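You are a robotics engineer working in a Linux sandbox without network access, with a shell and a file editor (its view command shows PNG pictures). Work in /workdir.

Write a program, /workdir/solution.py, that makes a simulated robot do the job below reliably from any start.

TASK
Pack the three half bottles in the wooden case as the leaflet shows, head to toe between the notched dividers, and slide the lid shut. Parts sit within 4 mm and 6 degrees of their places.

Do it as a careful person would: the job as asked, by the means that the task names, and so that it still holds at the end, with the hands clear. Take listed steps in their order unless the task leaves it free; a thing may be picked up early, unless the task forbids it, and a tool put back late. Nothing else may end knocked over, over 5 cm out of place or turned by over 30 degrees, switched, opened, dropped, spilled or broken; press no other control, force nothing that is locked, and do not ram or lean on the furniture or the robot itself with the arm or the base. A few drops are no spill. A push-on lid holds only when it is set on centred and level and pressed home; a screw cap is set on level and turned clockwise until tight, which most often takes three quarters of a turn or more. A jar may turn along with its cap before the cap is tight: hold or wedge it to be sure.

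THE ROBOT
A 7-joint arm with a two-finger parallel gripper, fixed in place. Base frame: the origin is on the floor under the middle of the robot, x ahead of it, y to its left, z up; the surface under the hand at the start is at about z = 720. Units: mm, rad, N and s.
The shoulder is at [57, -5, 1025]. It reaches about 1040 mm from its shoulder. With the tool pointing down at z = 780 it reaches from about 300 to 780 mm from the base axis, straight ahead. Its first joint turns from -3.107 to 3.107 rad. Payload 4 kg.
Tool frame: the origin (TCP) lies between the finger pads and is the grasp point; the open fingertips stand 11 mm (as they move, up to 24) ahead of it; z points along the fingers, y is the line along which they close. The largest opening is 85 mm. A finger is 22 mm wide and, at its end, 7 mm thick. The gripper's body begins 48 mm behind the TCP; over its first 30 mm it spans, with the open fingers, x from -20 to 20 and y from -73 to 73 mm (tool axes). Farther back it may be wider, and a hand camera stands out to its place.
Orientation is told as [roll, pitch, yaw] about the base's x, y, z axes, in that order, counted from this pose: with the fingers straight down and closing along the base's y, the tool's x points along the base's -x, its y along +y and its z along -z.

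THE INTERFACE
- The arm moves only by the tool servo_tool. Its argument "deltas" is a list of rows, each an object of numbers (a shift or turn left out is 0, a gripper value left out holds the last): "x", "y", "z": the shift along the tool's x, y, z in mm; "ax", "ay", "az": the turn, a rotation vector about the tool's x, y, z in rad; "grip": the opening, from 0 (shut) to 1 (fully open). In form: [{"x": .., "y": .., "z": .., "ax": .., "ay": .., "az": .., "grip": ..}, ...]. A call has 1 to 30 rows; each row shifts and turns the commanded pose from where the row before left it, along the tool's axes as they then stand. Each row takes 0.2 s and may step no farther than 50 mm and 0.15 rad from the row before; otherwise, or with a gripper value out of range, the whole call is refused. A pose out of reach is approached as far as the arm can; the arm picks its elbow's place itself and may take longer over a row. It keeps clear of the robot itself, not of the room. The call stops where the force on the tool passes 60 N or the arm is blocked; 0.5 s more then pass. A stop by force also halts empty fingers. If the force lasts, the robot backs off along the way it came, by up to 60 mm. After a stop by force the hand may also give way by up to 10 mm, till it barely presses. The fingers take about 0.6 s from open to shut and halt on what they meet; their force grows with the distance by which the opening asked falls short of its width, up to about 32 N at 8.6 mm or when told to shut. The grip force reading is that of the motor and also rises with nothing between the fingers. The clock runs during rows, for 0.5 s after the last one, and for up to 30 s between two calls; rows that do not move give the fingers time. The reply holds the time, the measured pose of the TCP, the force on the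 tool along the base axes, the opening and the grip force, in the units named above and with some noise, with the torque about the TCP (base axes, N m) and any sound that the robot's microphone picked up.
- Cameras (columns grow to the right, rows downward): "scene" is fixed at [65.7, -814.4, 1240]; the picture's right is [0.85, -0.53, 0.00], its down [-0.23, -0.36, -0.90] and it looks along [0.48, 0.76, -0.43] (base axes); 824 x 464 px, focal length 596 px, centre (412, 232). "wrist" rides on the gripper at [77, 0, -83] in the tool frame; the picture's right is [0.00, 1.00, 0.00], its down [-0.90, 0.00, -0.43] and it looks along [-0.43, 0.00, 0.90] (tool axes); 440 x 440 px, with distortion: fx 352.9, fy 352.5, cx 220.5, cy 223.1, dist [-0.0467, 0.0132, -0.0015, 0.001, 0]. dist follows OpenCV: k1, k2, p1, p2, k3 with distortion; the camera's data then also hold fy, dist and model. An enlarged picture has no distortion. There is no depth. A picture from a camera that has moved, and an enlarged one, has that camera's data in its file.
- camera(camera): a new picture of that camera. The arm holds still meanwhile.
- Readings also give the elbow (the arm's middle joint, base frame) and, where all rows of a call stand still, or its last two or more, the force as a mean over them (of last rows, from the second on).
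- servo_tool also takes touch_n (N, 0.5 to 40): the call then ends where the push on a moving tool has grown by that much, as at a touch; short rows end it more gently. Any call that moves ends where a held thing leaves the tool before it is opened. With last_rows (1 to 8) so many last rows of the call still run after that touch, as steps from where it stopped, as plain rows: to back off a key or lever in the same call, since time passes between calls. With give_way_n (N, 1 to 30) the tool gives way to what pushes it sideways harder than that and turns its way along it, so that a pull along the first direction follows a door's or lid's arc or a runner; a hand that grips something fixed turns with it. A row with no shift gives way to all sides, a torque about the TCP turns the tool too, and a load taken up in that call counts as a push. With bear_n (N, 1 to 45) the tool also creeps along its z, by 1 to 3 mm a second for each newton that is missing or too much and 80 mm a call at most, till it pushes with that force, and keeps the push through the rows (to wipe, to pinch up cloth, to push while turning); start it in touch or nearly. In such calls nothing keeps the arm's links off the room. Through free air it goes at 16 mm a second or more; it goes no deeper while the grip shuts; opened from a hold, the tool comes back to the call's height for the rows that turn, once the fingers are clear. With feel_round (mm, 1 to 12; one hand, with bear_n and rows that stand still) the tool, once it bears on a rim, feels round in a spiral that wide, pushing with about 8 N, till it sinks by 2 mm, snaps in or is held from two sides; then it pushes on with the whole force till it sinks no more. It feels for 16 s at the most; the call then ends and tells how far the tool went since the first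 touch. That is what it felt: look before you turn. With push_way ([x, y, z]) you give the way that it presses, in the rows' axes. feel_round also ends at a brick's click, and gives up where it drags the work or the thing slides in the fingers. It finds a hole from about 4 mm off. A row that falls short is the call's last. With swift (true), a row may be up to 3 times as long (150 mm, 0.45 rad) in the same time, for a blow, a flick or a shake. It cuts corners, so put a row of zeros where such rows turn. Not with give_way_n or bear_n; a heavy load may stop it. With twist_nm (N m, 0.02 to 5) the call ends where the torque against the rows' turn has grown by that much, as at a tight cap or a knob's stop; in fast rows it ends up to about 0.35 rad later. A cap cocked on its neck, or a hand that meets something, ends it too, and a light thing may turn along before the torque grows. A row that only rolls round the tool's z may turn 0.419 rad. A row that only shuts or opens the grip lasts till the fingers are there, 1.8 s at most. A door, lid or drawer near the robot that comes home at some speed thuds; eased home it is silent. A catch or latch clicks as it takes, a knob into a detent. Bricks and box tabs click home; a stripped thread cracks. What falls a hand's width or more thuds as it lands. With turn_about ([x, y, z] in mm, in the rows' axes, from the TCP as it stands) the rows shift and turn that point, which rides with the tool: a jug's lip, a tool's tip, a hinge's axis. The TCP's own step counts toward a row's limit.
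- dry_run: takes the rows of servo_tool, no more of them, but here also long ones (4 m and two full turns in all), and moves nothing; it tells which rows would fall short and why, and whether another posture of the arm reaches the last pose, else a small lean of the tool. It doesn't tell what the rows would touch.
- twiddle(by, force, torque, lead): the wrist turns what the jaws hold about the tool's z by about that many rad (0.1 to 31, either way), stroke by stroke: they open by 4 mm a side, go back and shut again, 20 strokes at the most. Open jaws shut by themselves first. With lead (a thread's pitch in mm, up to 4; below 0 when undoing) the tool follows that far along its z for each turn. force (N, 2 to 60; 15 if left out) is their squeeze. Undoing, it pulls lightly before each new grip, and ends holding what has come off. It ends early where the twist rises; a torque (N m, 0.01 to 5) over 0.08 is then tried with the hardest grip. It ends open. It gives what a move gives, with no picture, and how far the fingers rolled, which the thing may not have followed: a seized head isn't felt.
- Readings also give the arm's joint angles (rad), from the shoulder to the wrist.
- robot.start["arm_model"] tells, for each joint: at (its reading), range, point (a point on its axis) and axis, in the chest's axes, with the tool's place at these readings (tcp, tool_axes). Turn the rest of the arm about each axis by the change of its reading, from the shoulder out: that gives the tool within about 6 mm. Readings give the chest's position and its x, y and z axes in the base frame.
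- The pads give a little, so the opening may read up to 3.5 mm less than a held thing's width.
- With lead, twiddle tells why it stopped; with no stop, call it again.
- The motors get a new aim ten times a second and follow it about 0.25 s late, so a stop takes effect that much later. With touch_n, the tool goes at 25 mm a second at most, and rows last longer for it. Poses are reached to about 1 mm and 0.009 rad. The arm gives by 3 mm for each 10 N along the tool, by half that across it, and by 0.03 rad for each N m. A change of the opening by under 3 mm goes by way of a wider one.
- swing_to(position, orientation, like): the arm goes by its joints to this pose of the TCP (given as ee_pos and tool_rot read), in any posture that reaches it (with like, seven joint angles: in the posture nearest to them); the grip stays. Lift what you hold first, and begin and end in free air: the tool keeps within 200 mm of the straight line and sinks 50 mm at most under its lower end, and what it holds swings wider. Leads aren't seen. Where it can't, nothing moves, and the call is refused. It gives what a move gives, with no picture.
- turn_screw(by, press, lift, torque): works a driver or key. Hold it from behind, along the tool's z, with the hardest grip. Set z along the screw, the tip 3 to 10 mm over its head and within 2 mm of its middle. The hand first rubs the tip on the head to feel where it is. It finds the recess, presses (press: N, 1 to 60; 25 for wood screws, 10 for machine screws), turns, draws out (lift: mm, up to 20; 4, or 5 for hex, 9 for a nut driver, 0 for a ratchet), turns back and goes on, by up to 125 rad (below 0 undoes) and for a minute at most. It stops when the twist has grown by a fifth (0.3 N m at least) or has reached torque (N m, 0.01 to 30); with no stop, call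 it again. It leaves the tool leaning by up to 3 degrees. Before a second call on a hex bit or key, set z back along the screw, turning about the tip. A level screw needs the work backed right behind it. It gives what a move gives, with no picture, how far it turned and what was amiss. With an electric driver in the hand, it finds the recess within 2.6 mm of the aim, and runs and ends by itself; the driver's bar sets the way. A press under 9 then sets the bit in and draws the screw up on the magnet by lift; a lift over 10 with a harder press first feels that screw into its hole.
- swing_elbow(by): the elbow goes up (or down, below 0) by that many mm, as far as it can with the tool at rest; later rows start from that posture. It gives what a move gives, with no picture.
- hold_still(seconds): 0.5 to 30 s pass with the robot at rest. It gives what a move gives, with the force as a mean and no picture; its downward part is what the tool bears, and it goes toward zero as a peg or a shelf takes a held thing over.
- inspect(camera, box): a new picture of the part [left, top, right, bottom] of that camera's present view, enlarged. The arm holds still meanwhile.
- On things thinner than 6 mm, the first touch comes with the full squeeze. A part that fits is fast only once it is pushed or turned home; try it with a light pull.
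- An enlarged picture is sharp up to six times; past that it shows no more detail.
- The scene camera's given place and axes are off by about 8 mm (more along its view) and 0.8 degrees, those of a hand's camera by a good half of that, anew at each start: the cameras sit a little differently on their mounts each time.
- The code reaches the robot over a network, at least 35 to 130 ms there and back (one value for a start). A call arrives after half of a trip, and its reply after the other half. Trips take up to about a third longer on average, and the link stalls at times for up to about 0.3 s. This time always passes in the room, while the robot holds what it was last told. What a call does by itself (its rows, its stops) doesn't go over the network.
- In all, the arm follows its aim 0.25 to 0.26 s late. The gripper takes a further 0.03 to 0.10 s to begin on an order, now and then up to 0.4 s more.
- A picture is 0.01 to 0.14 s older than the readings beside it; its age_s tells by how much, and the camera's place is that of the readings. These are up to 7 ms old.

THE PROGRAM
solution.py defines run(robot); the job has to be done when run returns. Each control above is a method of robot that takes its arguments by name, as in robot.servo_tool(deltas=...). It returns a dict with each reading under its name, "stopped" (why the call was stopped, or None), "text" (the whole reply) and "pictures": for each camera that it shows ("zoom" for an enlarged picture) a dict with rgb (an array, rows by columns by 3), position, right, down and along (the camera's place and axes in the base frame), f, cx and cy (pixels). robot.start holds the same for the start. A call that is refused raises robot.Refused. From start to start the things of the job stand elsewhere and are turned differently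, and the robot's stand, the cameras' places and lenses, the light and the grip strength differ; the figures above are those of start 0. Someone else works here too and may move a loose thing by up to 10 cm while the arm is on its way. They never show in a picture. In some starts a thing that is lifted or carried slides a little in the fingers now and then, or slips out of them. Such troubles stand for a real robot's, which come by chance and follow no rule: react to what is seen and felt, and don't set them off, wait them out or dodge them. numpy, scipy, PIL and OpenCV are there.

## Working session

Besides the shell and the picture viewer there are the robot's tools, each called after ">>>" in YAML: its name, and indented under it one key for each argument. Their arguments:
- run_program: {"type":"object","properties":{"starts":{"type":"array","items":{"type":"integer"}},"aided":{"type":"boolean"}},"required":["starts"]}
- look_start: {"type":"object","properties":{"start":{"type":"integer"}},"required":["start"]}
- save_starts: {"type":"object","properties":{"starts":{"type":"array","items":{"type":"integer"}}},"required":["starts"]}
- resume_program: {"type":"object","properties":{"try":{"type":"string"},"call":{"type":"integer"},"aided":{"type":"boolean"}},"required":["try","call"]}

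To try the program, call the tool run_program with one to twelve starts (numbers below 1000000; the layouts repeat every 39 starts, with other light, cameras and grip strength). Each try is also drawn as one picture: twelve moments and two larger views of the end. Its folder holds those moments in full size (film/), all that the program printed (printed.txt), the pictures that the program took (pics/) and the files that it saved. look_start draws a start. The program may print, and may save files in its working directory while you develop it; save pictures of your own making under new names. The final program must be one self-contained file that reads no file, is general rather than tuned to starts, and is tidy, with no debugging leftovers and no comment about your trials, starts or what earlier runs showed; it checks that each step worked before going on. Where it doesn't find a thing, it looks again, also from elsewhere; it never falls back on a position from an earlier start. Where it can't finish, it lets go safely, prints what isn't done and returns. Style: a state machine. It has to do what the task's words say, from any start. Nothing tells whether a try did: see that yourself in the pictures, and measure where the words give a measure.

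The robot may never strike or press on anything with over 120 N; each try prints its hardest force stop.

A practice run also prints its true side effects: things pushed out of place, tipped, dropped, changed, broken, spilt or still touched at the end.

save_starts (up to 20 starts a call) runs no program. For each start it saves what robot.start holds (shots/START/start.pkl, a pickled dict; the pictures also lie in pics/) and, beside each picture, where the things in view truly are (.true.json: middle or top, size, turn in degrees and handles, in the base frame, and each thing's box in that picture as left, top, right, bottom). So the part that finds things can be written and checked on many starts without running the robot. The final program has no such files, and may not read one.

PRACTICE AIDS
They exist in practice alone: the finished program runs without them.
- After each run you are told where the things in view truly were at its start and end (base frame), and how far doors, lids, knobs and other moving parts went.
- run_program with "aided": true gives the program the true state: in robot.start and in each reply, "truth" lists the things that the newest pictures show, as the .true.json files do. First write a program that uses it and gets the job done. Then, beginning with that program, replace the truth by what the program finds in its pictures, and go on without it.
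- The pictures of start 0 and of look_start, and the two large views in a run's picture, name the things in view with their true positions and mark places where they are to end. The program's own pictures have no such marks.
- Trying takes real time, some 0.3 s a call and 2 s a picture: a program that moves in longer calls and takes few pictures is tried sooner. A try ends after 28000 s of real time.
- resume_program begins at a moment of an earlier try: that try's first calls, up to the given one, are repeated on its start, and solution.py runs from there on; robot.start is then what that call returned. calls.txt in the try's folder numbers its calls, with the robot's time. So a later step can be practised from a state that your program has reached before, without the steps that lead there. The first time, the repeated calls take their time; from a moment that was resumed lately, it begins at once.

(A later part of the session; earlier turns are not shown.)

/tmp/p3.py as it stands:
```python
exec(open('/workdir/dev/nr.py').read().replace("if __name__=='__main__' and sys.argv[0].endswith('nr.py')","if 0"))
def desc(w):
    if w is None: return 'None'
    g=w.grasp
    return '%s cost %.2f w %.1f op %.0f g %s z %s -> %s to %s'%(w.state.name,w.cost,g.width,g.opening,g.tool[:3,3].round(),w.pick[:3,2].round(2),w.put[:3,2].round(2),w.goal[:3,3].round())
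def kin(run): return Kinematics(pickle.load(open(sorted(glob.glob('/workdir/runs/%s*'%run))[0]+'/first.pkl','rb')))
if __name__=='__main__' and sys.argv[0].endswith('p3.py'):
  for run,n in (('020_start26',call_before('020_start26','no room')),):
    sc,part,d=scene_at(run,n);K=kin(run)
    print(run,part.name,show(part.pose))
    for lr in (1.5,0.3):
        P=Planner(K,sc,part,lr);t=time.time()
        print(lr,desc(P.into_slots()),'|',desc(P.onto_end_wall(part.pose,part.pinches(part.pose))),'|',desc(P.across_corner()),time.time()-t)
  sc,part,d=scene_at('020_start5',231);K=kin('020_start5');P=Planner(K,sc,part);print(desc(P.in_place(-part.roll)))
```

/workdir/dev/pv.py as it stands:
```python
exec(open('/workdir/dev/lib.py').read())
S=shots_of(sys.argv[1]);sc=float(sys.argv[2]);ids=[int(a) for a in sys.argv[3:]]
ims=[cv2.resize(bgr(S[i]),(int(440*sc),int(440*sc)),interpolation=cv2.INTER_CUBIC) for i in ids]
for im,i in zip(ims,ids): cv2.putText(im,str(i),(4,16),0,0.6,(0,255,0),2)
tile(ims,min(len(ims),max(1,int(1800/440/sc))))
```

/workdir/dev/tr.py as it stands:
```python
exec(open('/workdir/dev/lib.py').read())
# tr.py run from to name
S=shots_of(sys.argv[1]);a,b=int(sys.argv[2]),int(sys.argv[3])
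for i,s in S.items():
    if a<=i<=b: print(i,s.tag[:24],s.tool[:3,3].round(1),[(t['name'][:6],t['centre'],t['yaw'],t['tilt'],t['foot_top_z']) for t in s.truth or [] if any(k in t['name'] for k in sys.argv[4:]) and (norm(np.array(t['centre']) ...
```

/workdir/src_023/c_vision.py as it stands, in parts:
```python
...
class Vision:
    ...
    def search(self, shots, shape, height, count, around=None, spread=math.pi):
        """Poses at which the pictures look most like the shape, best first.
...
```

```bash
cd /workdir && grep -n -E "way|!!" runs/025_start29/dbg.txt | tail -45 | cut -c1-190
```

```text
93:    way SLOT_DIVIDER cost 3.42 [23.5 -0.  29.5] z [-0.    0.25 -0.97] [ 0.01 -0.25 -0.97] to [635.5  15.3 756.9] yaw -88.14 tilt [ 0. -0.]
156:    way SLOT_DIVIDER cost 0.96 [-38.5   0.   29.5] z [-0.   -0.25 -0.97] [ 0.01 -0.25 -0.97] to [476.9   9.8 744.9] yaw 91.84 tilt [0. 0.]
223:    way SEAT_BOTTLE cost 0.30 [-20.8  -3.1   7.8] z [ 0.37 -0.1  -0.92] [-0.09 -0.37 -0.92] to [559.3 -61.6 763.4] yaw -178.18 tilt [-0. -0.]
285:    way ROLL_BOTTLE cost 4.09 [-51.5   0.8   8.1] z [-0.1   0.3  -0.95] [-0.    0.3  -0.96] to [684.6 299.9 763. ] yaw -90.00 tilt [-0.   5.7]
320:    way SET_ASIDE cost 1.96 [-19.2   3.3   7.8] z [ 0.39 -0.1  -0.92] [-0.39  0.1  -0.92] to [536.3 299.6 763. ] yaw -89.91 tilt [0. 0.]
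373:    way ROLL_BOTTLE cost 0.11 [-20.   -0.8   8.4] z [ 0.1  0.  -1. ] [ 0.48  0.   -0.88] to [684.8 299.3 763. ] yaw -89.80 tilt [-0.  22.3]
402:    way SEAT_BOTTLE cost 0.10 [-20.   -0.8   8.4] z [ 0.1  0.  -1. ] [-0.01  0.37 -0.93] to [554.4  86.5 763.4] yaw -178.17 tilt [ -0.  -26.5]
467:    way SEAT_BOTTLE cost 1.60 [-54.   -0.2   8.5] z [ 0.02 -0.   -1.  ] [-0. -0. -1.] to [556.9  12.4 763.4] yaw 1.84 tilt [-0.  -1.1]
530:    way SLOT_DIVIDER cost 0.53 [36.  -0.  29.5] z [ 0.    0.25 -0.97] [ 0.01 -0.25 -0.97] to [636.9  15.  782.9] yaw -88.15 tilt [ 0. -0.]
547:!! (test drop)
734:    way SET_ASIDE cost -1.25 [-29.5  20.    0. ] z [-0.04  0.26 -0.96] [ 0.  0. -1.] to [ 617.1 -305.1  756. ] yaw -135.00 tilt [ 0.  57.3]
835:    way SET_ASIDE cost -1.14 [29.5 20.   0. ] z [-0.03  0.03 -1.  ] [-0.  0. -1.] to [ 617.1 -305.1  756. ] yaw 135.00 tilt [ 0.  57.3]
934:    way SET_ASIDE cost 2.58 [-29.5  20.    0. ] z [-0.04 -0.04 -1.  ] [ 0.  0. -1.] to [621.8 -46.4 821.3] yaw 46.85 tilt [ 0.  57.3]
1017:    way SET_ASIDE cost -1.25 [-29.5  20.    0. ] z [ 0.   -0.01 -1.  ] [-0.  0. -1.] to [ 617.1 -305.1  756. ] yaw 135.00 tilt [ 0.  57.3]
1115:    way SET_ASIDE cost 2.57 [29.5 20.   0. ] z [-0.04 -0.04 -1.  ] [ 0.  0. -1.] to [621.8 -46.4 821.3] yaw 46.85 tilt [ 0.  57.3]
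1186:    way SET_ASIDE cost -1.25 [-29.5  20.    0. ] z [-0.01  0.01 -1.  ] [-0.  0. -1.] to [ 617.1 -305.1  756. ] yaw 135.00 tilt [ 0.  57.3]
1280:    way SET_ASIDE cost 2.58 [-29.5  20.    0. ] z [-0.04 -0.04 -1.  ] [ 0.  0. -1.] to [621.8 -46.4 821.3] yaw 46.85 tilt [ 0.  57.3]
1349:    way SET_ASIDE cost -1.25 [-29.5  20.    0. ] z [-0.01  0.01 -1.  ] [-0.  0. -1.] to [ 617.1 -305.1  756. ] yaw 135.00 tilt [ 0.  57.3]
1449:    way SET_ASIDE cost 2.58 [-29.5  20.    0. ] z [-0.05 -0.05 -1.  ] [ 0.  0. -1.] to [621.8 -46.4 821.3] yaw 46.85 tilt [ 0.  57.3]
1518:    way SET_ASIDE cost -1.25 [-29.5  20.    0. ] z [-0.02  0.01 -1.  ] [-0.  0. -1.] to [ 617.1 -305.1  756. ] yaw 135.00 tilt [ 0.  57.3]
1628:    way SET_ASIDE cost 2.58 [-29.5  20.    0. ] z [-0.04 -0.04 -1.  ] [ 0.  0. -1.] to [621.8 -46.4 821.3] yaw 46.85 tilt [ 0.  57.3]
1713:    way SET_ASIDE cost -1.25 [-29.5  20.    0. ] z [-0.01  0.   -1.  ] [-0.  0. -1.] to [ 617.1 -305.1  756. ] yaw 135.00 tilt [ 0.  57.3]
1815:    way SET_ASIDE cost 2.61 [29.5 20.   0. ] z [-0.05 -0.05 -1.  ] [ 0.  0. -1.] to [621.8 -46.4 821.3] yaw 46.85 tilt [ 0.  57.3]
1888:    way SET_ASIDE cost -1.25 [-29.5  20.    0. ] z [-0.02  0.01 -1.  ] [-0.  0. -1.] to [ 617.1 -305.1  756. ] yaw 135.00 tilt [ 0.  57.3]
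1986:    way SET_ASIDE cost 2.58 [-29.5  20.    0. ] z [-0.04 -0.04 -1.  ] [ 0.  0. -1.] to [621.8 -46.4 821.3] yaw 46.85 tilt [ 0.  57.3]
2067:    way SET_ASIDE cost -1.25 [-29.5  20.    0. ] z [-0.01  0.01 -1.  ] [-0.  0. -1.] to [ 617.1 -305.1  756. ] yaw 135.00 tilt [ 0.  57.3]
2165:    way SET_ASIDE cost 2.58 [-29.5  20.    0. ] z [-0.05 -0.05 -1.  ] [ 0.  0. -1.] to [621.8 -46.4 821.3] yaw 46.85 tilt [ 0.  57.3]
2236:    way SET_ASIDE cost -1.25 [-29.5  20.    0. ] z [-0.01  0.   -1.  ] [-0.  0. -1.] to [ 617.1 -305.1  756. ] yaw 135.00 tilt [ 0.  57.3]
2334:    way SET_ASIDE cost 2.58 [-29.5  20.    0. ] z [-0.04 -0.04 -1.  ] [ 0.  0. -1.] to [621.8 -46.4 821.3] yaw 46.85 tilt [ 0.  57.3]
2405:    way SET_ASIDE cost -1.25 [-29.5  20.    0. ] z [-0.01  0.01 -1.  ] [-0.  0. -1.] to [ 617.1 -305.1  756. ] yaw 135.00 tilt [ 0.  57.3]
2501:    way SET_ASIDE cost 2.58 [29.5 20.   0. ] z [-0.04 -0.04 -1.  ] [ 0.  0. -1.] to [621.8 -46.4 821.3] yaw 46.85 tilt [ 0.  57.3]
2570:    way SET_ASIDE cost 3.39 [-128.7    0.    12.5] z [-0.08  0.84 -0.53] [-0.02  0.56 -0.83] to [686.8  16.7 836.3] yaw 91.85 tilt [ 0. -0.]
2581:!! the fingers missed it
2764:    way SET_ASIDE cost -1.25 [-29.5  20.    0. ] z [-0.  0. -1.] [ 0.  0. -1.] to [ 617.1 -305.1  756. ] yaw -135.00 tilt [ 0.  57.3]
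2874:    way SET_ASIDE cost -1.25 [29.5 20.   0. ] z [-0.03  0.03 -1.  ] [ 0.  0. -1.] to [ 615.6 -308.4  754.9] yaw 135.20 tilt [ 0.1 57.3]
2971:    way SET_ASIDE cost -1.14 [-29.5  20.    0. ] z [-0.05 -0.05 -1.  ] [ 0.  0. -1.] to [ 615.6 -308.4  754.9] yaw 135.20 tilt [ 0.1 57.3]
3081:    way SLOT_DIVIDER cost 0.53 [-36.    0.   29.5] z [-0.   -0.25 -0.97] [-0.01  0.25 -0.97] to [477.    9.8 782.9] yaw -88.13 tilt [0. 0.]
3097:!! (test drop)
3111:!! there is no room to grip it
3348:!! there is no room to grip it
3679:!! there is no room to grip it
3934:!! there is no room to grip it
4195:!! there is no room to grip it
4208:!! there is no room to grip it
```

```bash
cd /workdir && sed -n 1734,1835p runs/025_start0/dbg.txt | grep -v "  fit " | sed -e 's/ q \[[^]]*\]//' | cut -c1-200
```

```text
    way SET_ASIDE cost 2.05 [44.5 20.   0. ] z [-0.   -0.01 -1.  ] [ 0.  0. -1.] to [641.3 -79.4 821.6] yaw 42.73 tilt [ 0.  57.3]
      send 568 t 1287.8 [ 574.4 -304.3  883.5] [0.005, -0.004, -3.14] F [-1.2, 0.1, -0.2] T [0.02, -0.03, 0.02] w 85.1 0.1 
      send 569 t 1289.0 [ 574.3 -304.3  883.9] [0.005, -0.004, -3.14] F [0.2, 0.3, -0.4] T [-0.01, -0.01, -0.01] w 50.0 0.1 
      picture, call 570
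      send 571 t 1293.7 [ 574.2 -305.4  797. ] [0.009, 0.003, -3.14] F [-0.1, -0.3, -0.3] T [-0.01, 0.02, -0.02] w 50.0 0.1 
      settle 0 [-0.2  0.  -0.4] [-1.  3.  0.]
      send 572 t 1296.7 [ 574.8 -305.   773.7] [0.009, 0.003, -3.14] F [1.0, 0.2, 0.0] T [0.01, -0.02, 0.0] w 50.0 0.0 
      settle 0 [-0.8 -0.6  0.9] [-1.  3.  0.]
      send 573 t 1298.4 [ 574.7 -305.   774.4] [0.009, 0.003, -3.14] F [0.1, 0.0, 0.1] T [0.0, -0.01, -0.02] w 37.9 31.3 
      picture, call 574
== CARRY upper pale divider call 574 t 1298.4 real 2420 cpu 572
      send 575 t 1300.5 [ 574.2 -304.7  800. ] [0.01, 0.003, -3.14] F [0.1, -0.9, -0.7] T [0.01, 0.02, 0.0] w 37.9 31.7 
      send 576 t 1302.8 [ 575.1 -303.9  869.6] [0.01, 0.003, -3.14] F [-0.5, 0.2, -0.4] T [0.03, 0.03, -0.01] w 37.9 31.5 
      send 577 t 1308.6 [672.4 -50.7 871.8] [-0.002, 0.007, 0.752] F [-0.4, 0.7, -1.7] T [0.03, 0.02, 0.01] w 37.9 31.8 
== SET_ASIDE upper pale divider call 577 t 1308.6 real 2434 cpu 572
      settle 0 [ 0.8  1.2 -0.2] [ 4. -1. -6.]
      send 578 t 1309.4 [673.  -49.8 871.9] [-0.002, 0.007, 0.752] F [-0.6, -0.2, -0.4] T [0.03, 0.02, 0.0] w 37.9 32.1 
      settle 1 [ 0.2  0.3 -0.3] [ 4. -1. -6.]
      send 579 t 1310.8 [673.  -49.9 871.8] [-0.002, 0.007, 0.752] F [-0.6, -0.2, -0.4] T [-0.01, 0.05, -0.02] w 37.9 31.3 
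      send 580 t 1312.4 [672.3 -49.7 854.3] [0.0, 0.007, 0.752] F [0.4, 0.9, 0.1] T [0.01, -0.02, 0.0] w 37.9 31.9 
      settle 0 [0.9 0.2 0.2] [ 3. -3. -6.]
      send 581 t 1313.2 [674.2 -50.1 854.2] [-0.002, 0.005, 0.738] F [0.4, -0.5, 0.4] T [0.02, -0.03, -0.01] w 37.9 31.5 
      settle 1 [-0.6  0.1  0.4] [3. 0. 8.]
      send 582 t 1314.0 [673.1 -49.4 854.4] [-0.002, 0.005, 0.747] F [-0.9, -0.3, 0.3] T [0.01, -0.01, -0.01] w 37.9 31.1 
      settle 2 [ 0.2 -0.3  0.2] [ 3.  0. -1.]
      send 583 t 1315.3 [673.1 -49.5 854.2] [0.0, 0.005, 0.747] F [0.5, 0.3, 0.1] T [0.02, 0.03, 0.02] w 37.9 31.6 
      send 584 t 1319.5 [672.6 -49.5 840.5] [0.0, 0.003, 0.747] F [-0.4, -0.7, 0.9] T [0.05, 0.0, 0.01] w 37.9 31.6 stopped in row 18: the force on the tool changed by as much as was ask
      send 585 t 1320.9 [672.7 -49.4 840.6] [0.0, 0.003, 0.747] F [-0.3, 0.0, -0.3] T [0.06, 0.0, -0.01] w 37.9 32.3 
      send 586 t 1322.5 [672.6 -49.5 840.6] [0.0, 0.003, 0.747] F [0.0, -0.4, 1.0] T [0.09, -0.04, -0.01] w 37.9 32.3 stopped in row 5: the force on the tool changed by as much as was aske
      send 587 t 1323.8 [672.7 -49.5 840.6] [0.0, 0.003, 0.747] F [-0.3, -0.4, 0.5] T [0.05, -0.03, 0.03] w 37.9 31.7 
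      send 588 t 1325.3 [672.7 -49.5 840.5] [0.0, 0.005, 0.747] F [-0.2, -0.4, 0.6] T [0.04, -0.02, 0.01] w 37.9 31.4 stopped in row 5: the force on the tool changed by as much as was aske
      send 589 t 1326.7 [672.8 -49.5 840.5] [0.0, 0.005, 0.747] F [-0.3, -0.1, 0.3] T [0.0, 0.0, 0.0] w 37.9 31.3 
      send 590 t 1328.2 [672.7 -49.5 840.5] [0.0, 0.005, 0.747] F [0.5, 0.0, 0.8] T [0.03, -0.01, 0.0] w 37.9 32.0 stopped in row 5: the force on the tool changed by as much as was aske
      send 591 t 1329.6 [672.8 -49.5 840.5] [0.0, 0.005, 0.747] F [-0.4, 0.3, 0.1] T [0.01, 0.01, -0.04] w 37.9 31.8 
      send 592 t 1331.1 [672.8 -49.5 840.5] [0.0, 0.005, 0.747] F [-0.1, 0.2, 0.9] T [0.06, -0.04, 0.01] w 37.9 31.1 stopped in row 5: the force on the tool changed by as much as was aske
      send 593 t 1332.5 [672.8 -49.5 840.5] [0.0, 0.005, 0.747] F [-0.5, 0.2, 0.0] T [-0.01, 0.01, 0.03] w 37.9 31.6 
      send 594 t 1334.0 [672.8 -49.5 840.5] [0.0, 0.005, 0.747] F [-0.4, -1.1, 0.9] T [0.02, -0.02, 0.03] w 37.9 32.1 stopped in row 5: the force on the tool changed by as much as was aske
    at [-0.3 -0.1 -0.5] [-0.   0.1 -0.1]
      send 595 t 1335.2 [672.8 -49.5 840.5] [0.0, 0.005, 0.747] F [0.2, 0.5, 0.1] T [0.04, 0.01, 0.04] w 42.8 0.2 
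      send 596 t 1336.8 [672.9 -49.7 865.7] [-0.002, 0.005, 0.747] F [0.3, 0.0, 0.2] T [-0.02, 0.02, -0.03] w 42.8 0.1 
      send 597 t 1338.8 [672.5 -50.3 934.9] [0.0, 0.005, 0.747] F [-0.3, 0.0, 0.6] T [0.0, 0.02, 0.02] w 42.8 0.1 
      send 598 t 1340.2 [672.5 -50.3 934.7] [0.0, 0.005, 0.747] F [1.1, 0.6, -0.3] T [-0.01, 0.0, 0.0] w 85.1 0.0 
== FIND upper pale divider call 598 t 1340.2 real 2487 cpu 572
== SEARCH upper pale divider call 598 t 1340.2 real 2487 cpu 572
      send 599 t 1343.2 [ 598.8 -120.3 1058.2] [-0.152, 0.0, 1.571] F [-0.4, -0.7, -0.7] T [-0.02, -0.02, 0.02] w 85.1 0.0 
      picture, call 600
      send 601 t 1348.3 [ 492.3  -77.9 1022.2] [0.002, 0.698, 3.138] F [-0.2, -0.4, 0.2] T [-0.05, 0.0, 0.02] w 85.1 0.0 
      picture, call 602
      send 603 t 1351.2 [ 449.7   -1.2 1050.9] [-0.004, -0.001, -3.138] F [0.4, 0.3, -0.1] T [-0.03, 0.03, -0.01] w 85.1 0.1 
      untwist 604 t 1355.0 [ 449.8   -1.4 1051. ] [-0.002, -0.001, -3.14] F [-0.6, 0.4, 0.1] T [0.0, -0.02, 0.02] w 85.1 0.0 
      send 605 t 1357.6 [ 627.1  -78.  1064.8] [-0.005, 0.199, 3.14] F [0.1, 0.3, 0.4] T [0.0, -0.02, -0.02] w 85.1 0.0 
      picture, call 606
      send 607 t 1362.1 [ 597.8  -38.3 1056. ] [0.15, -0.002, -1.569] F [0.1, 0.7, 0.6] T [0.0, 0.01, -0.02] w 85.1 0.1 
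      picture, call 608
== PLAN upper pale divider call 608 t 1362.1 real 2513 cpu 574
== PICK upper pale divider call 608 t 1362.1 real 2514 cpu 575
    way SET_ASIDE cost 2.92 [-128.7   -0.    12.5] z [-0.01  0.85 -0.53] [ 0.02  0.56 -0.83] to [693.4  -2.4 836.6] yaw 87.73 tilt [ 0. -0.]
      send 609 t 1369.5 [ 545.9 -204.1  930.1] [-0.96, 0.379, -2.873] F [0.6, -0.3, -0.5] T [0.0, 0.03, 0.0] w 85.1 0.0 
      send 610 t 1370.6 [ 545.9 -204.1  930. ] [-0.96, 0.379, -2.873] F [-0.8, -0.1, 0.1] T [0.03, 0.02, 0.06] w 65.3 0.1 
      picture, call 611
      send 612 t 1375.3 [ 550.3 -189.4  853.7] [-0.96, 0.379, -2.873] F [0.2, 0.0, 0.4] T [-0.01, -0.02, -0.01] w 65.3 0.0 
      settle 0 [-0.   0.2 -0.5] [ 2.  3. -1.]
      send 613 t 1378.3 [ 549.9 -170.1  841.8] [-0.965, 0.372, -2.876] F [-0.1, -0.1, 0.6] T [0.04, -0.03, 0.04] w 65.3 0.1 
      settle 0 [ 0.1 -0.5 -0.3] [-1. -5. -0.]
      send 614 t 1379.7 [ 549.9 -170.4  841.9] [-0.965, 0.372, -2.876] F [-0.7, -0.1, 0.1] T [0.01, 0.01, -0.02] w 0.0 25.6 
!! the fingers missed it
== RECOVER upper pale divider call 614 t 1379.7 real 2530 cpu 575
      picture, call 615
      send 616 t 1381.3 [ 549.9 -170.4  841.9] [-0.965, 0.372, -2.876] F [0.3, 0.5, 0.5] T [-0.03, 0.03, -0.03] w 65.0 0.1 
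      send 617 t 1384.7 [ 551.3 -229.1  878.4] [-0.965, 0.372, -2.876] F [-0.1, -0.3, 0.6] T [-0.01, -0.03, -0.01] w 65.0 0.3 
      send 618 t 1385.9 [ 551.4 -229.5  878.4] [-0.965, 0.372, -2.876] F [-0.7, -1.0, 0.6] T [0.0, 0.0, -0.01] w 85.1 0.2 
== CHECK upper pale divider call 618 t 1385.9 real 2537 cpu 575
      send 619 t 1390.7 [ 508.2   57.3 1029.9] [-0.002, 0.358, 3.138] F [-0.1, 0.1, 0.0] T [0.02, -0.01, -0.01] w 85.1 0.0 
      picture, call 620
      send 621 t 1393.0 [ 507.2  -51.6 1031.7] [0.002, 0.346, 3.14] F [-0.2, -0.4, -0.7] T [0.03, -0.03, 0.04] w 85.1 0.0 
      picture, call 622
== FIND upper pale divider call 622 t 1393.0 real 2547 cpu 575
== SEARCH upper pale divider call 622 t 1393.0 real 2547 cpu 575
      send 623 t 1397.8 [ 599.5 -120.8 1057.4] [-0.148, 0.001, 1.578] F [0.1, 0.1, -0.4] T [0.0, 0.01, 0.02] w 85.1 0.0 
      picture, call 624
      send 625 t 1403.3 [ 492.1  -80.2 1022. ] [0.003, 0.701, 3.142] F [0.0, -0.5, 0.9] T [0.02, 0.0, 0.0] w 85.1 0.1 
      picture, call 626
      send 627 t 1405.9 [ 627.   -78.9 1063. ] [-0.005, 0.201, 3.14] F [-0.6, 0.1, 0.6] T [-0.05, 0.01, 0.0] w 85.1 0.0 
```

```bash
cd /workdir && cat src/b_arm.py
```

```text
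# ---------------------------------------------------------------- the arm

class Setback(Exception):
    """A step did not work out."""


def tool_pose(position, heading, lean=(0.0, 0.0, 0.0)):
    """The tool pointing down, turned by a heading, then leaned by a rotation vector in the base's axes."""
    return pose(position, lean) @ turned(Z, heading) @ TOOL_DOWN


def heading_of(tool):
    _, _, z, w = Rotation.from_matrix((tool @ inverse(TOOL_DOWN))[:3, :3]).as_quat()
    return wrapped(2 * math.atan2(z, w))


def backed(tool, distance):
    """The tool drawn back along its own axis."""
    return tool @ pose((0, 0, -distance))


def tip_reach(opening):
    """How far the fingertips stand ahead of the TCP."""
    return math.sqrt(57.15 ** 2 - (opening / 2 - 5.0) ** 2) - 32.9


@functools.lru_cache
def hand_points(opening):
    """Points on the outside of the hand, in the tool's frame."""
    half, tip = opening / 2, tip_reach(opening)
    outline = [(0, 0), (7, 0), (14, 6.5), (14, 14), (14, 22), (14, 30), (14, 38), (20, 41), (26, 43.5), (30, 46.5),
               (33, 50)]
    outline = [(half + out, tip - back) for out, back in outline]
    outline += list(np.linspace(outline[-1], (72 - (85 - opening) / 10, -68), 9))
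    points = [(x, s * y, z) for y, z in outline for s in (-1, 1) for x in (-11, 0, 11)]
    points += [(x, y, -50) for x in (-20, 20) for y in np.linspace(-30, 30, 7)]
    camera = [(45, -100), (55, -94), (65, -87), (73, -83), (81, -79), (90, -75), (94, -84), (98, -92), (102, -101)]
    points += [(x, y, z) for x, z in [*camera, (-45, -83), (-56, -83), (-56, -94), (-56, -105)] for y in (-16, -5, 5, 16)]
    points += [(x, y, z) for x in (56, 66, 76) for y in np.linspace(-46, 46, 9) for z in (-138, -160)]
    return np.array(points)


WRIST_RADIUS, WRIST_AXIS = 49.0, np.outer(np.linspace(-115, -335, 12), Z)


def whole_steps(values, least):
    """Values rounded to whole numbers; those under the least count as none."""
    return np.where(np.abs(values) < least, 0.0, np.round(values))


class Kinematics:
    """What the arm can reach with its elbow up, from the model that the robot gives at the start."""

    MOST_TORQUE = 36.5

    def __init__(self, start):
        model = start["arm_model"]
        points = np.array(model["point"])
        self.shoulder = np.array(start["chest position"]) + points[1] @ np.array(start["chest axes"])
        self.upper_arm, self.forearm = norm(points[3] - points[1]), norm(points[5] - points[3])
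        self.hand = norm(points[5] - model["tcp"])
        self.limits = np.array(model["range"])[:, 1]

    def reach(self, tool):
        """From the shoulder to the wrist."""
        return tool[:3, 3] - self.hand * tool[:3, 2] - self.shoulder

    def azimuth(self, tool):
        x, y, _ = self.reach(tool)
        return math.atan2(y, x)

    def angles(self, tool):
        """The bend of the elbow, the bend of the wrist and the roll of the last joint."""
        reach, upper, fore = self.reach(tool), self.upper_arm, self.forearm
        span = norm(reach)
        ahead = reach / span
        up = (Z - ahead[2] * ahead) / math.hypot(ahead[0], ahead[1])
        elbow = math.acos(min(1, max(-1, (span ** 2 - upper ** 2 - fore ** 2) / (2 * upper * fore))))
        droop = math.atan2(upper * math.sin(elbow), fore + upper * math.cos(elbow))
        x, y, z = (ahead * math.cos(droop) - up * math.sin(droop)) @ tool[:3, :3]
        return elbow, math.atan2(math.hypot(x, y), z), math.atan2(y, x)

    def drawn_in(self, tool, caution=0.0):
        """The pose, moved toward the robot until the arm is not stretched and its wrist is not overbent."""
        outward = self.reach(tool) * (1, 1, 0)
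        for distance in range(0, 200, 2):
            nearer = shifted(tool, -distance * outward / norm(outward))
            elbow, wrist, _ = self.angles(nearer)
            if elbow > 0.22 + 0.18 * caution and wrist < self.limits[5] - 0.09 - 0.06 * caution:
                break
        return nearer

    def shoulder_torque(self, tool, elbow, load):
        """In N m, from the weights (N) that act at the elbow, at the wrist and at the TCP."""
        reach = self.reach(tool)
        outward = norm(reach[:2])
        rise = math.atan2(reach[2], outward) + math.atan2(self.forearm * math.sin(elbow),
                                                          self.upper_arm + self.forearm * math.cos(elbow))
        levers = (self.upper_arm * math.cos(rise), outward, outward + self.hand * (tool[:2, 2] @ reach[:2]) / outward)
        return np.dot((19.4, 22.2, 11.5 + load), levers) / 1000

    def margin(self, tool, load=0.0):
        """How far, in rad, the arm keeps from its limits, from its stretched postures and from overload."""
        elbow, wrist, roll = self.angles(tool)
        return min(elbow - 0.25, self.limits[3] - 0.05 - elbow, wrist - 0.2, self.limits[5] - 0.1 - wrist,
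                   self.limits[6] - 0.4 - abs(roll), (self.MOST_TORQUE - self.shoulder_torque(tool, elbow, load)) / 6,
                   (norm(self.reach(tool)[:2]) - 170) / 300)


class Arm:
    """Moves the tool by poses in the base frame and keeps the latest readings."""

    TURN_STEP = math.radians(0.5)

    def __init__(self, robot):
        self.robot = robot
        self.reply = robot.start
        self.kinematics = Kinematics(robot.start)
        self.held_width = 0.0
        self.bias = Shot(robot.start["pictures"]["wrist"]).tool[:3, 3] - robot.start["ee_pos"]

    @property
    def pose(self):
        result = pose(self.reply["ee_pos"] + self.bias)
        result[:3, :3] = Rotation.from_euler("xyz", self.reply["tool_rot"]).as_matrix()
        return result @ TOOL_DOWN

    @property
    def opening(self):
        return self.reply["width"]

    @property
    def is_pried(self):
        """Whether what is held has tipped and pried the fingers apart."""
        return self.opening > self.held_width + 0.3

    def path(self, start, goal, step, turn):
        """Poses from start to goal, spinning the way round that the last joint allows, and nearer to the robot meanwhile."""
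        arm = self.kinematics
        spin = wrapped(heading_of(goal) - heading_of(start))
        if apart(start, goal)[0] > 150 or abs(spin) > 0.3:
            wanted = arm.angles(goal)[2] - self.reply["joint angles"][6] + arm.azimuth(goal) - arm.azimuth(start)
            spin += 2 * math.pi * round((wanted - spin) / (2 * math.pi))
        unspun = goal.copy()
        unspun[:3, :3] = (turned(Z, -spin) @ goal)[:3, :3]
        distance, tilt = apart(start, unspun)
        count = max(1, math.ceil(max(distance / step, (abs(spin) + tilt) / turn)))
        speeds = np.r_[0.4, np.ones(count), 0.6, 0.25] if count > 1 and step > 10 else np.ones(count)
        poses = []
        for share in (np.cumsum(speeds) / speeds.sum())[:-1]:
            place = between(start, unspun, share)
            place[:3, :3] = (turned(Z, share * spin) @ place)[:3, :3]
            poses.append(arm.drawn_in(place, min(1, 2 * abs(spin) * min(share, 1 - share))))
        return [*poses, goal]

    @staticmethod
    def rows(start, poses):
        """The rows that lead through the poses; a step that is too long for one row is split."""
        stops = [start]
        for goal in poses:
            distance, angle = apart(stops[-1], goal)
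            count = max(1, math.ceil(max(distance / 49, angle / 0.147)))
            stops += [between(stops[-1], goal, (k + 1) / count) for k in range(count)]
        steps = [inverse(before) @ after for before, after in zip(stops, stops[1:])]
        return [dict(zip(("x", "y", "z", "ax", "ay", "az"), map(float, (*step[:3, 3], *turn_of(step))))) for step in steps]

    def send(self, rows, **options):
        """Run rows; tells why they were stopped, or None."""
        for first in range(0, len(rows), 30):
            try:
                self.reply = self.robot.servo_tool(deltas=rows[first:first + 30], **options)
            except self.robot.Refused as refusal:
                raise Setback(f"the move was refused: {refusal}") from refusal
            _st(self, '      send')  #DBG
            if self.opening < self.held_width - 5:
                self.held_width = 0.0
                raise Setback("it left the fingers")
            if self.reply["stopped"]:
                return self.reply["stopped"]
        return None

    def move(self, *goals, step=45.0, turn=0.14, exact=True, **options):
        """Go through free air by way of the goals, and come to rest."""
        start = self.pose
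        poses = [start]
        for goal in goals:
            poses += self.path(poses[-1], goal, step, turn)
        stopped = self.send(self.rows(start, poses[1:]) + [{}, {}], **options)
        distance, angle = apart(self.pose, goals[-1])
        if stopped or exact and (distance > 8 or angle > 0.06):
            raise Setback(f"the arm fell short: {stopped or 'out of reach'}")

    def is_twisted(self):
        """Whether the elbow has wandered far to the side, where the first joint soon meets its limit."""
        return abs(self.reply["joint angles"][0] - self.kinematics.azimuth(self.pose)) > 0.9

    def untwist(self):
        """Bring the elbow back up, in free air."""
        elbow, wrist, roll = self.kinematics.angles(self.pose)
        with contextlib.suppress(self.robot.Refused):
            self.reply = self.robot.swing_to(position=self.reply["ee_pos"], orientation=self.reply["tool_rot"],
                                             like=[self.kinematics.azimuth(self.pose), 0.4, 0.0, elbow, 0.0, wrist, roll])
        _st(self, '      untwist')  #DBG

    def feel(self, goal, force, step=2.0, give_way=25.0):
        """Go slowly and straight toward the goal's place; tells whether something was touched on the way."""
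        start = self.pose
        way = shifted(start, goal[:3, 3] - start[:3, 3])
        rows = self.rows(start, self.path(start, way, step, 1.0))
        return bool(self.send(rows, touch_n=force, give_way_n=give_way))

    def settle(self, goal, point=(0.0, 0.0, 0.0), slack=0.6):
        """Bring a point that rides with the tool to where the goal has it, as near as the arm's steps allow."""
        for attempt in range(6):
            start = self.pose
            turn = whole_steps(turn_of(goal @ inverse(start)) / self.TURN_STEP, slack + 0.15 * attempt)
            aim = pose(turn=self.TURN_STEP * turn) @ start
            aim[:3, 3] = start[:3, 3]
            shift = whole_steps(carried(goal, point) - carried(aim, point), slack + 0.12 * attempt)
            _p('      settle', attempt, (carried(goal, point) - carried(start, point)).round(1), (1000 * turn_of(goal @ inverse(start))).round(0))  #DBG
            if not (turn.any() or shift.any()):
                return
            if self.send(self.rows(start, self.path(start, shifted(aim, shift), 10, 0.05)), touch_n=10, give_way_n=25):
                raise Setback("the hand met something")

    def load(self):
        """The mean force and torque on the tool at rest."""
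        self.send([{}] * 4)
        return np.array(self.reply["wrist_force"]), np.array(self.reply["torque"])

    def grip(self, opening):
        self.held_width = 0.0
        self.send([{"grip": float(np.clip(opening / 85.0, 0, 1))}, {}])

    def clasp(self, width):
        """Shut the fingers on something of a width."""
        self.grip(0)
        if abs(self.opening + 1.5 - width) > 3.5:
            raise Setback("the fingers missed it")
        self.held_width = self.opening

    def shot(self):
        """A picture of the wrist camera."""
        shot = Shot(self.robot.camera(camera="wrist")["pictures"]["wrist"])
        shot.opening = self.opening
        return shot
```

```bash
cd /workdir && python3 dev/pv.py 025_start0 1.0 606 611 615 627 2>&1 | tail -3; python3 dev/tr.py 025_start0 600 630 divider case | cut -c1-420
```

```text
    ims=[cv2.resize(bgr(S[i]),(int(440*sc),int(440*sc)),interpolation=cv2.INTER_CUBIC) for i in ids]
                        ~^^^
KeyError: 627
600 SEARCH upper pale divide [ 599.  -119.6 1058.1] [('wooden', [563.0, 3.0, 769.0], 178.0, 0, [720.0, 817.0])]
602 SEARCH upper pale divide [ 492.4  -77.6 1022.5] [('wooden', [563.0, 3.0, 769.0], 178.0, 0, [720.0, 817.0])]
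606 SEARCH upper pale divide [ 626.8  -77.8 1064.8] [('wooden', [563.0, 3.0, 769.0], 178.0, 0, [720.0, 817.0])]
608 SEARCH upper pale divide [ 597.9  -38.2 1056.1] [('wooden', [563.0, 3.0, 769.0], 178.0, 0, [720.0, 817.0])]
611 PICK upper pale divider [ 546.  -203.5  930.1] [('wooden', [563.0, 3.0, 769.0], 178.0, 0, [720.0, 817.0])]
615 RECOVER upper pale divid [ 549.9 -169.9  841.8] [('wooden', [563.0, 3.0, 769.0], 178.0, 0, [720.0, 817.0]), ('narrow', [632.0, -68.0, 821.0], -146.0, 90, [817.0, 825.0])]
620 CHECK upper pale divider [ 508.5   57.7 1029.9] [('wooden', [563.0, 3.0, 769.0], 178.0, 0, [720.0, 817.0])]
622 CHECK upper pale divider [ 507.4  -51.2 1031.8] [('wooden', [563.0, 3.0, 769.0], 178.0, 0, [720.0, 817.0])]
624 SEARCH upper pale divide [ 599.8 -120.5 1057.4] [('wooden', [563.0, 3.0, 769.0], 178.0, 0, [720.0, 817.0])]
626 SEARCH upper pale divide [ 492.2  -80.  1022.3] [('wooden', [563.0, 3.0, 769.0], 178.0, 0, [720.0, 817.0])]
628 SEARCH upper pale divide [ 627.1  -78.6 1063.1] [('wooden', [563.0, 3.0, 769.0], 178.0, 0, [720.0, 817.0])]
630 SEARCH upper pale divide [ 598.7  -37.  1058.9] [('wooden', [563.0, 3.0, 769.0], 178.0, 0, [720.0, 817.0])]
```

```bash
cd /workdir && python3 dev/pv.py 025_start0 1.0 606 611 615 628 2>&1 | tail -3
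```

```text
(no output)
```

View /tmp/a.png

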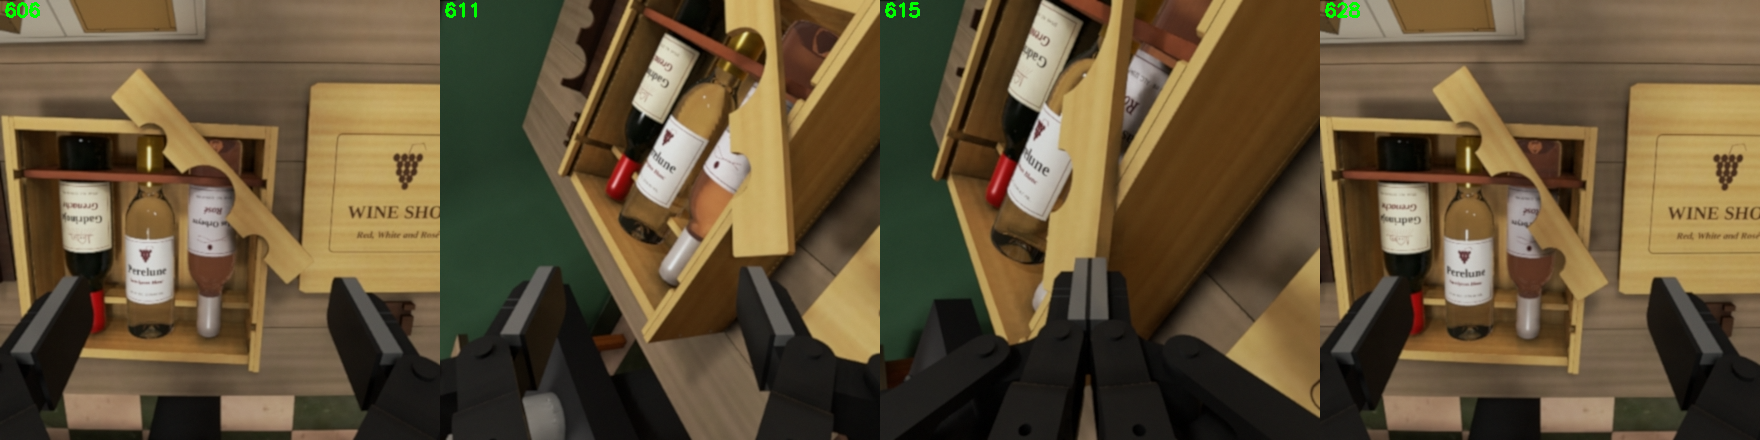

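```bash
cd /workdir && grep -h -A1 -E "way SET_ASIDE.* 83[56]\.[0-9]\]" runs/02[35]_*/dbg.txt >/dev/null; python3 - <<'E'
import glob,re,collections
c=collections.Counter()
for f in sorted(glob.glob('/workdir/runs/02[0-5]_*/dbg.txt')):
    L=open(f).read().split('\n')
    for i,l in enumerate(L):
        m=re.search(r'way SET_ASIDE cost \S+ \[(.*?)\] z \[(.*?)\] \[(.*?)\] to \[(.*?)\]',l)
        if m and 835<float(m.group(4).split()[2])<838:
            g=[float(v) for v in m.group(1).split()];z=[float(v) for v in m.group(2).split()]
            if z[2]>-0.8:
                res='ok';op=None
                for k in L[i+1:i+60]:
                    if op is None and 'send' in k and ' w 85' not in k: op=re.search(r' w (\S+)',k).group(1)
                    if k.startswith('!!'): res=k[3:30];break
                    if k.startswith('== FIND'): break
                c[(abs(round(g[0])),round(g[2]),round(z[2],1),round(float(op)/4)*4,res)]+=1
for k,v in sorted(c.items()): print(k,v)
E
grep -n "class CaseShape" -A32 src/c_vision.py
```

```text
129:class CaseShape(Shape):
130-    plane = CASE_RIM
131-
132-    def __init__(self):
133-        a, b, top, low = CASE_HALF_X, CASE_HALF_Y, CASE_RIM, GROOVE_LOW
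134-        inner_a, inner_b = a - WALL, b - WALL
135-        edges = [edge((-a, -b, top), (-a, b, top), X),
136-                 edge((-inner_a, 3 - inner_b, top), (-inner_a, inner_b - 3, top), -X),
137-                 edge((a, 3 - inner_b, low), (a, inner_b - 3, low), -X),
138-                 edge((inner_a, 3 - inner_b, low), (inner_a, inner_b - 3, low), X)]
139-        boxes = [shrunk((-a, -b, 0), (-inner_a, b, top)), shrunk((inner_a, -b, 0), (a, b, low))]
140-        solids = [*boxes, ((-a, -b, 0), (a, b, CASE_FLOOR)), ((-a, -b, 0), (a, -inner_b, top)),
141-                  ((-a, inner_b, 0), (a, b, top))]
142-        for s in (-1, 1):
143-            edges.append(edge((2 - a, s * b, top), (a - 2, s * b, top), -s * Y))
144-            edges.append(edge((a, s * (SLOT_BACK + 1), top), (a, s * (b - 1), top), -X, 2.0))
145-            for start, end in ((3 - inner_a, -SLOT_X - 8), (8 - SLOT_X, SLOT_X - 8), (SLOT_X + 8, inner_a)):
146-                edges.append(edge((start, s * inner_b, top), (end, s * inner_b, top), s * Y))
147-            for slot in (-SLOT_X, SLOT_X):
148-                edges.append(edge((slot - 3, s * SLOT_BACK, top), (slot + 3, s * SLOT_BACK, top), s * Y, 2.0))
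149-            boxes.append(shrunk((-a, min(s * b, s * SLOT_BACK), 0), (a, max(s * b, s * SLOT_BACK), top)))
150-        super().__init__(edges, boxes, solids)
151-
152-
153-def arc(centre, radius, first, second, angles, inward):
154-    """Points on a circle in the plane of two directions, as rows like those of an edge."""
155-    cos, sin = np.cos(angles)[:, None], np.sin(angles)[:, None]
156-    return np.c_[centre + radius * (cos * first + sin * second), cos * second - sin * first,
157-                 np.tile(inward, (len(angles), 1))]
158-
159-
160-class DividerShape(Shape):
161-    """A standing divider: dark ones have two wide notches, pale ones have one."""Traceback (most recent call last):
  File "<stdin>", line 15, in <module>
TypeError: float() argument must be a string or a real number, not 'NoneType'
```

```bash
cd /workdir && cat dev/p2.py /tmp/q3.py dev/ed.py
```

```text
exec(open('/workdir/dev/lib.py').read())
import json,time,types
def scene_of(st):
    t=json.load(open(f'/workdir/shots/{st}/pics/000_scene.true.json'))['things']
    sc=Scene()
    c=[x for x in t if x['name']=='wooden case'][0];sc.case=pose((*c['centre'][:2],720),math.radians(c['yaw'])*Z)
    lid=[x for x in t if 'lid' in x['name']][0]['centre'];x0,y0=lid[0]-207,lid[1]+314
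    h=-math.pi/2
    for p,q in zip(sc.parts,[(x0,y0+300,h),(x0,y0-300,h),(x0+126,y0+300,h),(x0+274,y0+300,h),(x0+200,y0+300,-h),(x0+40,y0+300,h),(x0+40,y0-300,h),(x0+207,y0-314,h)]):
        p.pose=p.home=pose((q[0],q[1],p.rest_height),q[2]*Z)
    return sc
def fake(st):
    m=Packer.__new__(Packer);m.scene=scene_of(st);m.part=m.hindered=m.way=m.hold=m.origin=None
    m.arm=types.SimpleNamespace(kinematics=Kinematics(pickle.load(open(f'/workdir/shots/{st}/start.pkl','rb'))))
    return m
def simulate(m,verbose=True,state=None,stop=None):
    state=state or State.CHOOSE;log=[];T=0
    for _ in range(60 if stop is None else 14):
        if state is State.CHOOSE:
            if stop and stop.packed: break
            state=m.choose()
        elif state in (State.FIND,State.SEARCH,State.CHECK): state=State.PLAN
        elif state is State.PRESS_HOME: state=State.CHOOSE
        elif state is State.PLAN:
            t0=time.time()
            try: state=m.plan()
            except Setback as e: log.append('NONE(%s)'%m.part.name);break
            dt=time.time()-t0;T+=dt
        elif state is State.PICK:
            p,w=m.part,m.way;p.moves+=1
            old=getattr(p,'roll',0)
            m.arm.pose=w.put;m.hold=inverse(w.grasp.tool);m.forget_hold()
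            K=m.arm.kinematics
            if isinstance(p,Divider) and -0.95<p.pose[2,2]<-0.8:
                p.pose=pose((*p.pose[:2,3],756),yaw_of(p.pose)*Z)@turned(X,math.copysign(math.pi/2,p.pose[2,1]))
            if verbose: print('  %-20s %-12s cost %.2f'%(p.name,w.state.name,w.cost),'g',w.grasp.tool[:3,3].round(),'z',w.pick[:3,2].round(2),w.put[:3,2].round(2),'m %.2f %.2f'%(K.margin(w.pick,p.weight),K.margin(w.put,p.weight)),'to',p.pose[:3,3].round(),'yaw %.0f'%math.degrees(yaw_of(p.pose)),'roll %.2f'%getattr(p,'roll',0),'%.1fs'%dt)
            if isinstance(p,Divider) and w.state is State.SLOT_DIVIDER:
                log.append('%s%.0f'%(p.name[0]+p.name[6],(p.pose-m.scene.seat(p))[2,3]));p.pose=m.scene.seat(p)
            else: log.append(p.name[:3]+('*' if w.state is State.SET_ASIDE else '~' if w.state is State.ROLL_BOTTLE else '')+('(%.2f)'%p.roll if isinstance(p,Bottle) and abs(p.roll)>0.01 else ''))
            state=State.CHOOSE if m.hindered else State.PLAN
        else: break
    return ' '.join(log)+' | %s %.0fs'%(state.name,T)
if __name__=='__main__' and len(sys.argv)>1 and sys.argv[0].endswith('p2.py'):
    for st in map(int,sys.argv[1:]):
        print(st,simulate(fake(st),len(sys.argv)<4),flush=True)
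exec(open('/tmp/p3.py').read().replace("if __name__=='__main__' and sys.argv[0].endswith('p3.py')","if 0"))
rim=[(x,s*131.5,CASE_RIM) for x in range(-120,121,20) for s in (-1,1)]
def setup(run,n):
    S=shots_of(run);sc,part,d=scene_at(run,n);n1,_,f=states_of(run)[1];D=pickle.load(open(f,'rb'))
    sc.vision.wood=sc.vision.colour([S[i] for i in S if i<=n1][:8],D['case'],rim)
    return S,sc,part
def plan(run,sc,part):
    m=Packer.__new__(Packer);m.scene=sc;m.part=part;m.hindered=m.way=m.hold=m.origin=None
    m.arm=types.SimpleNamespace(kinematics=kin(run));print(simulate(m,True,State.PLAN,part))
if sys.argv[0].endswith('q3.py'):
  for run,n,ids in (('023_start13',225,[227,229,231,233]),('023_start16',432,[434,438,442,444])):
    S,sc,part=setup(run,n);t=time.time()
    f=sc.spot_near([S[i] for i in ids],part,pose((*part.pose[:2,3],780),yaw_of(part.pose)*Z))
    print(run,f and (show(f.pose),f.pose[2,2],f.share,f.seen),time.time()-t)
    if f: part.pose=f.pose;plan(run,sc,part)
  run='023_start23';S,sc,part=setup(run,call_before(run,'no room'));plan(run,sc,part)
def sub(p,a,b):
    p='/workdir/src/'+p;s=open(p).read();assert s.count(a)==1,(p,a,s.count(a));open(p,'w').write(s.replace(a,b))
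def cut(p,a,b,new):
    p='/workdir/src/'+p;s=open(p).read();assert s.count(a)==1,(p,a,s.count(a));i=s.index(a);j=s.index(b,i) if b else len(s);open(p,'w').write(s[:i]+new+s[j:])
```

```bash
cd /workdir && cat > /tmp/tw.py <<'E'
import glob,re,collections,sys
c=collections.Counter()
for f in sorted(glob.glob('/workdir/runs/%s_*/dbg.txt'%sys.argv[1])):
    L=open(f).read().split('\n')
    for i,l in enumerate(L):
        m=re.search(r'way SET_ASIDE cost \S+ \[(.*?)\] z \[(.*?)\] \[(.*?)\] to \[(.*?)\]',l)
        if m and 835<float(m.group(4).split()[2])<838:
            g=[float(v) for v in m.group(1).split()];z=[float(v) for v in m.group(2).split()]
            if z[2]>-0.8:
                res='ok';op=None
                for k in L[i+1:i+60]:
                    if op is None and 'send' in k and not re.search(r' w 8[45]',k): op=re.search(r' w (\S+)',k).group(1)
                    if k.startswith('!!'): res=k[3:30];break
                    if k.startswith('== FIND'): break
                c[(abs(round(g[0])),round(g[2]),round(z[2],1),round(float(op or 0)/4)*4,res)]+=1
for k,v in sorted(c.items()): print(k,v)
E
python3 /tmp/tw.py '02[0-5]'
```

```text
(22, 27, -0.1, 0, 'the arm fell short: out of ') 2
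(22, 27, -0.0, 0, 'the arm fell short: out of ') 7
(22, 27, -0.0, 24, 'the fingers met something') 1
(52, 27, -0.6, 24, 'ok') 1
(108, 27, 0.0, 0, 'the arm fell short: out of ') 10
(108, 27, 0.0, 24, 'ok') 5
(115, 21, -0.8, 64, 'ok') 1
(115, 28, -0.1, 24, 'ok') 3
(115, 28, -0.0, 24, 'ok') 38
(115, 28, -0.0, 24, 'the fingers met something') 6
(122, 27, 0.0, 24, 'ok') 3
(129, 12, -0.5, 64, 'the fingers missed it') 7
```

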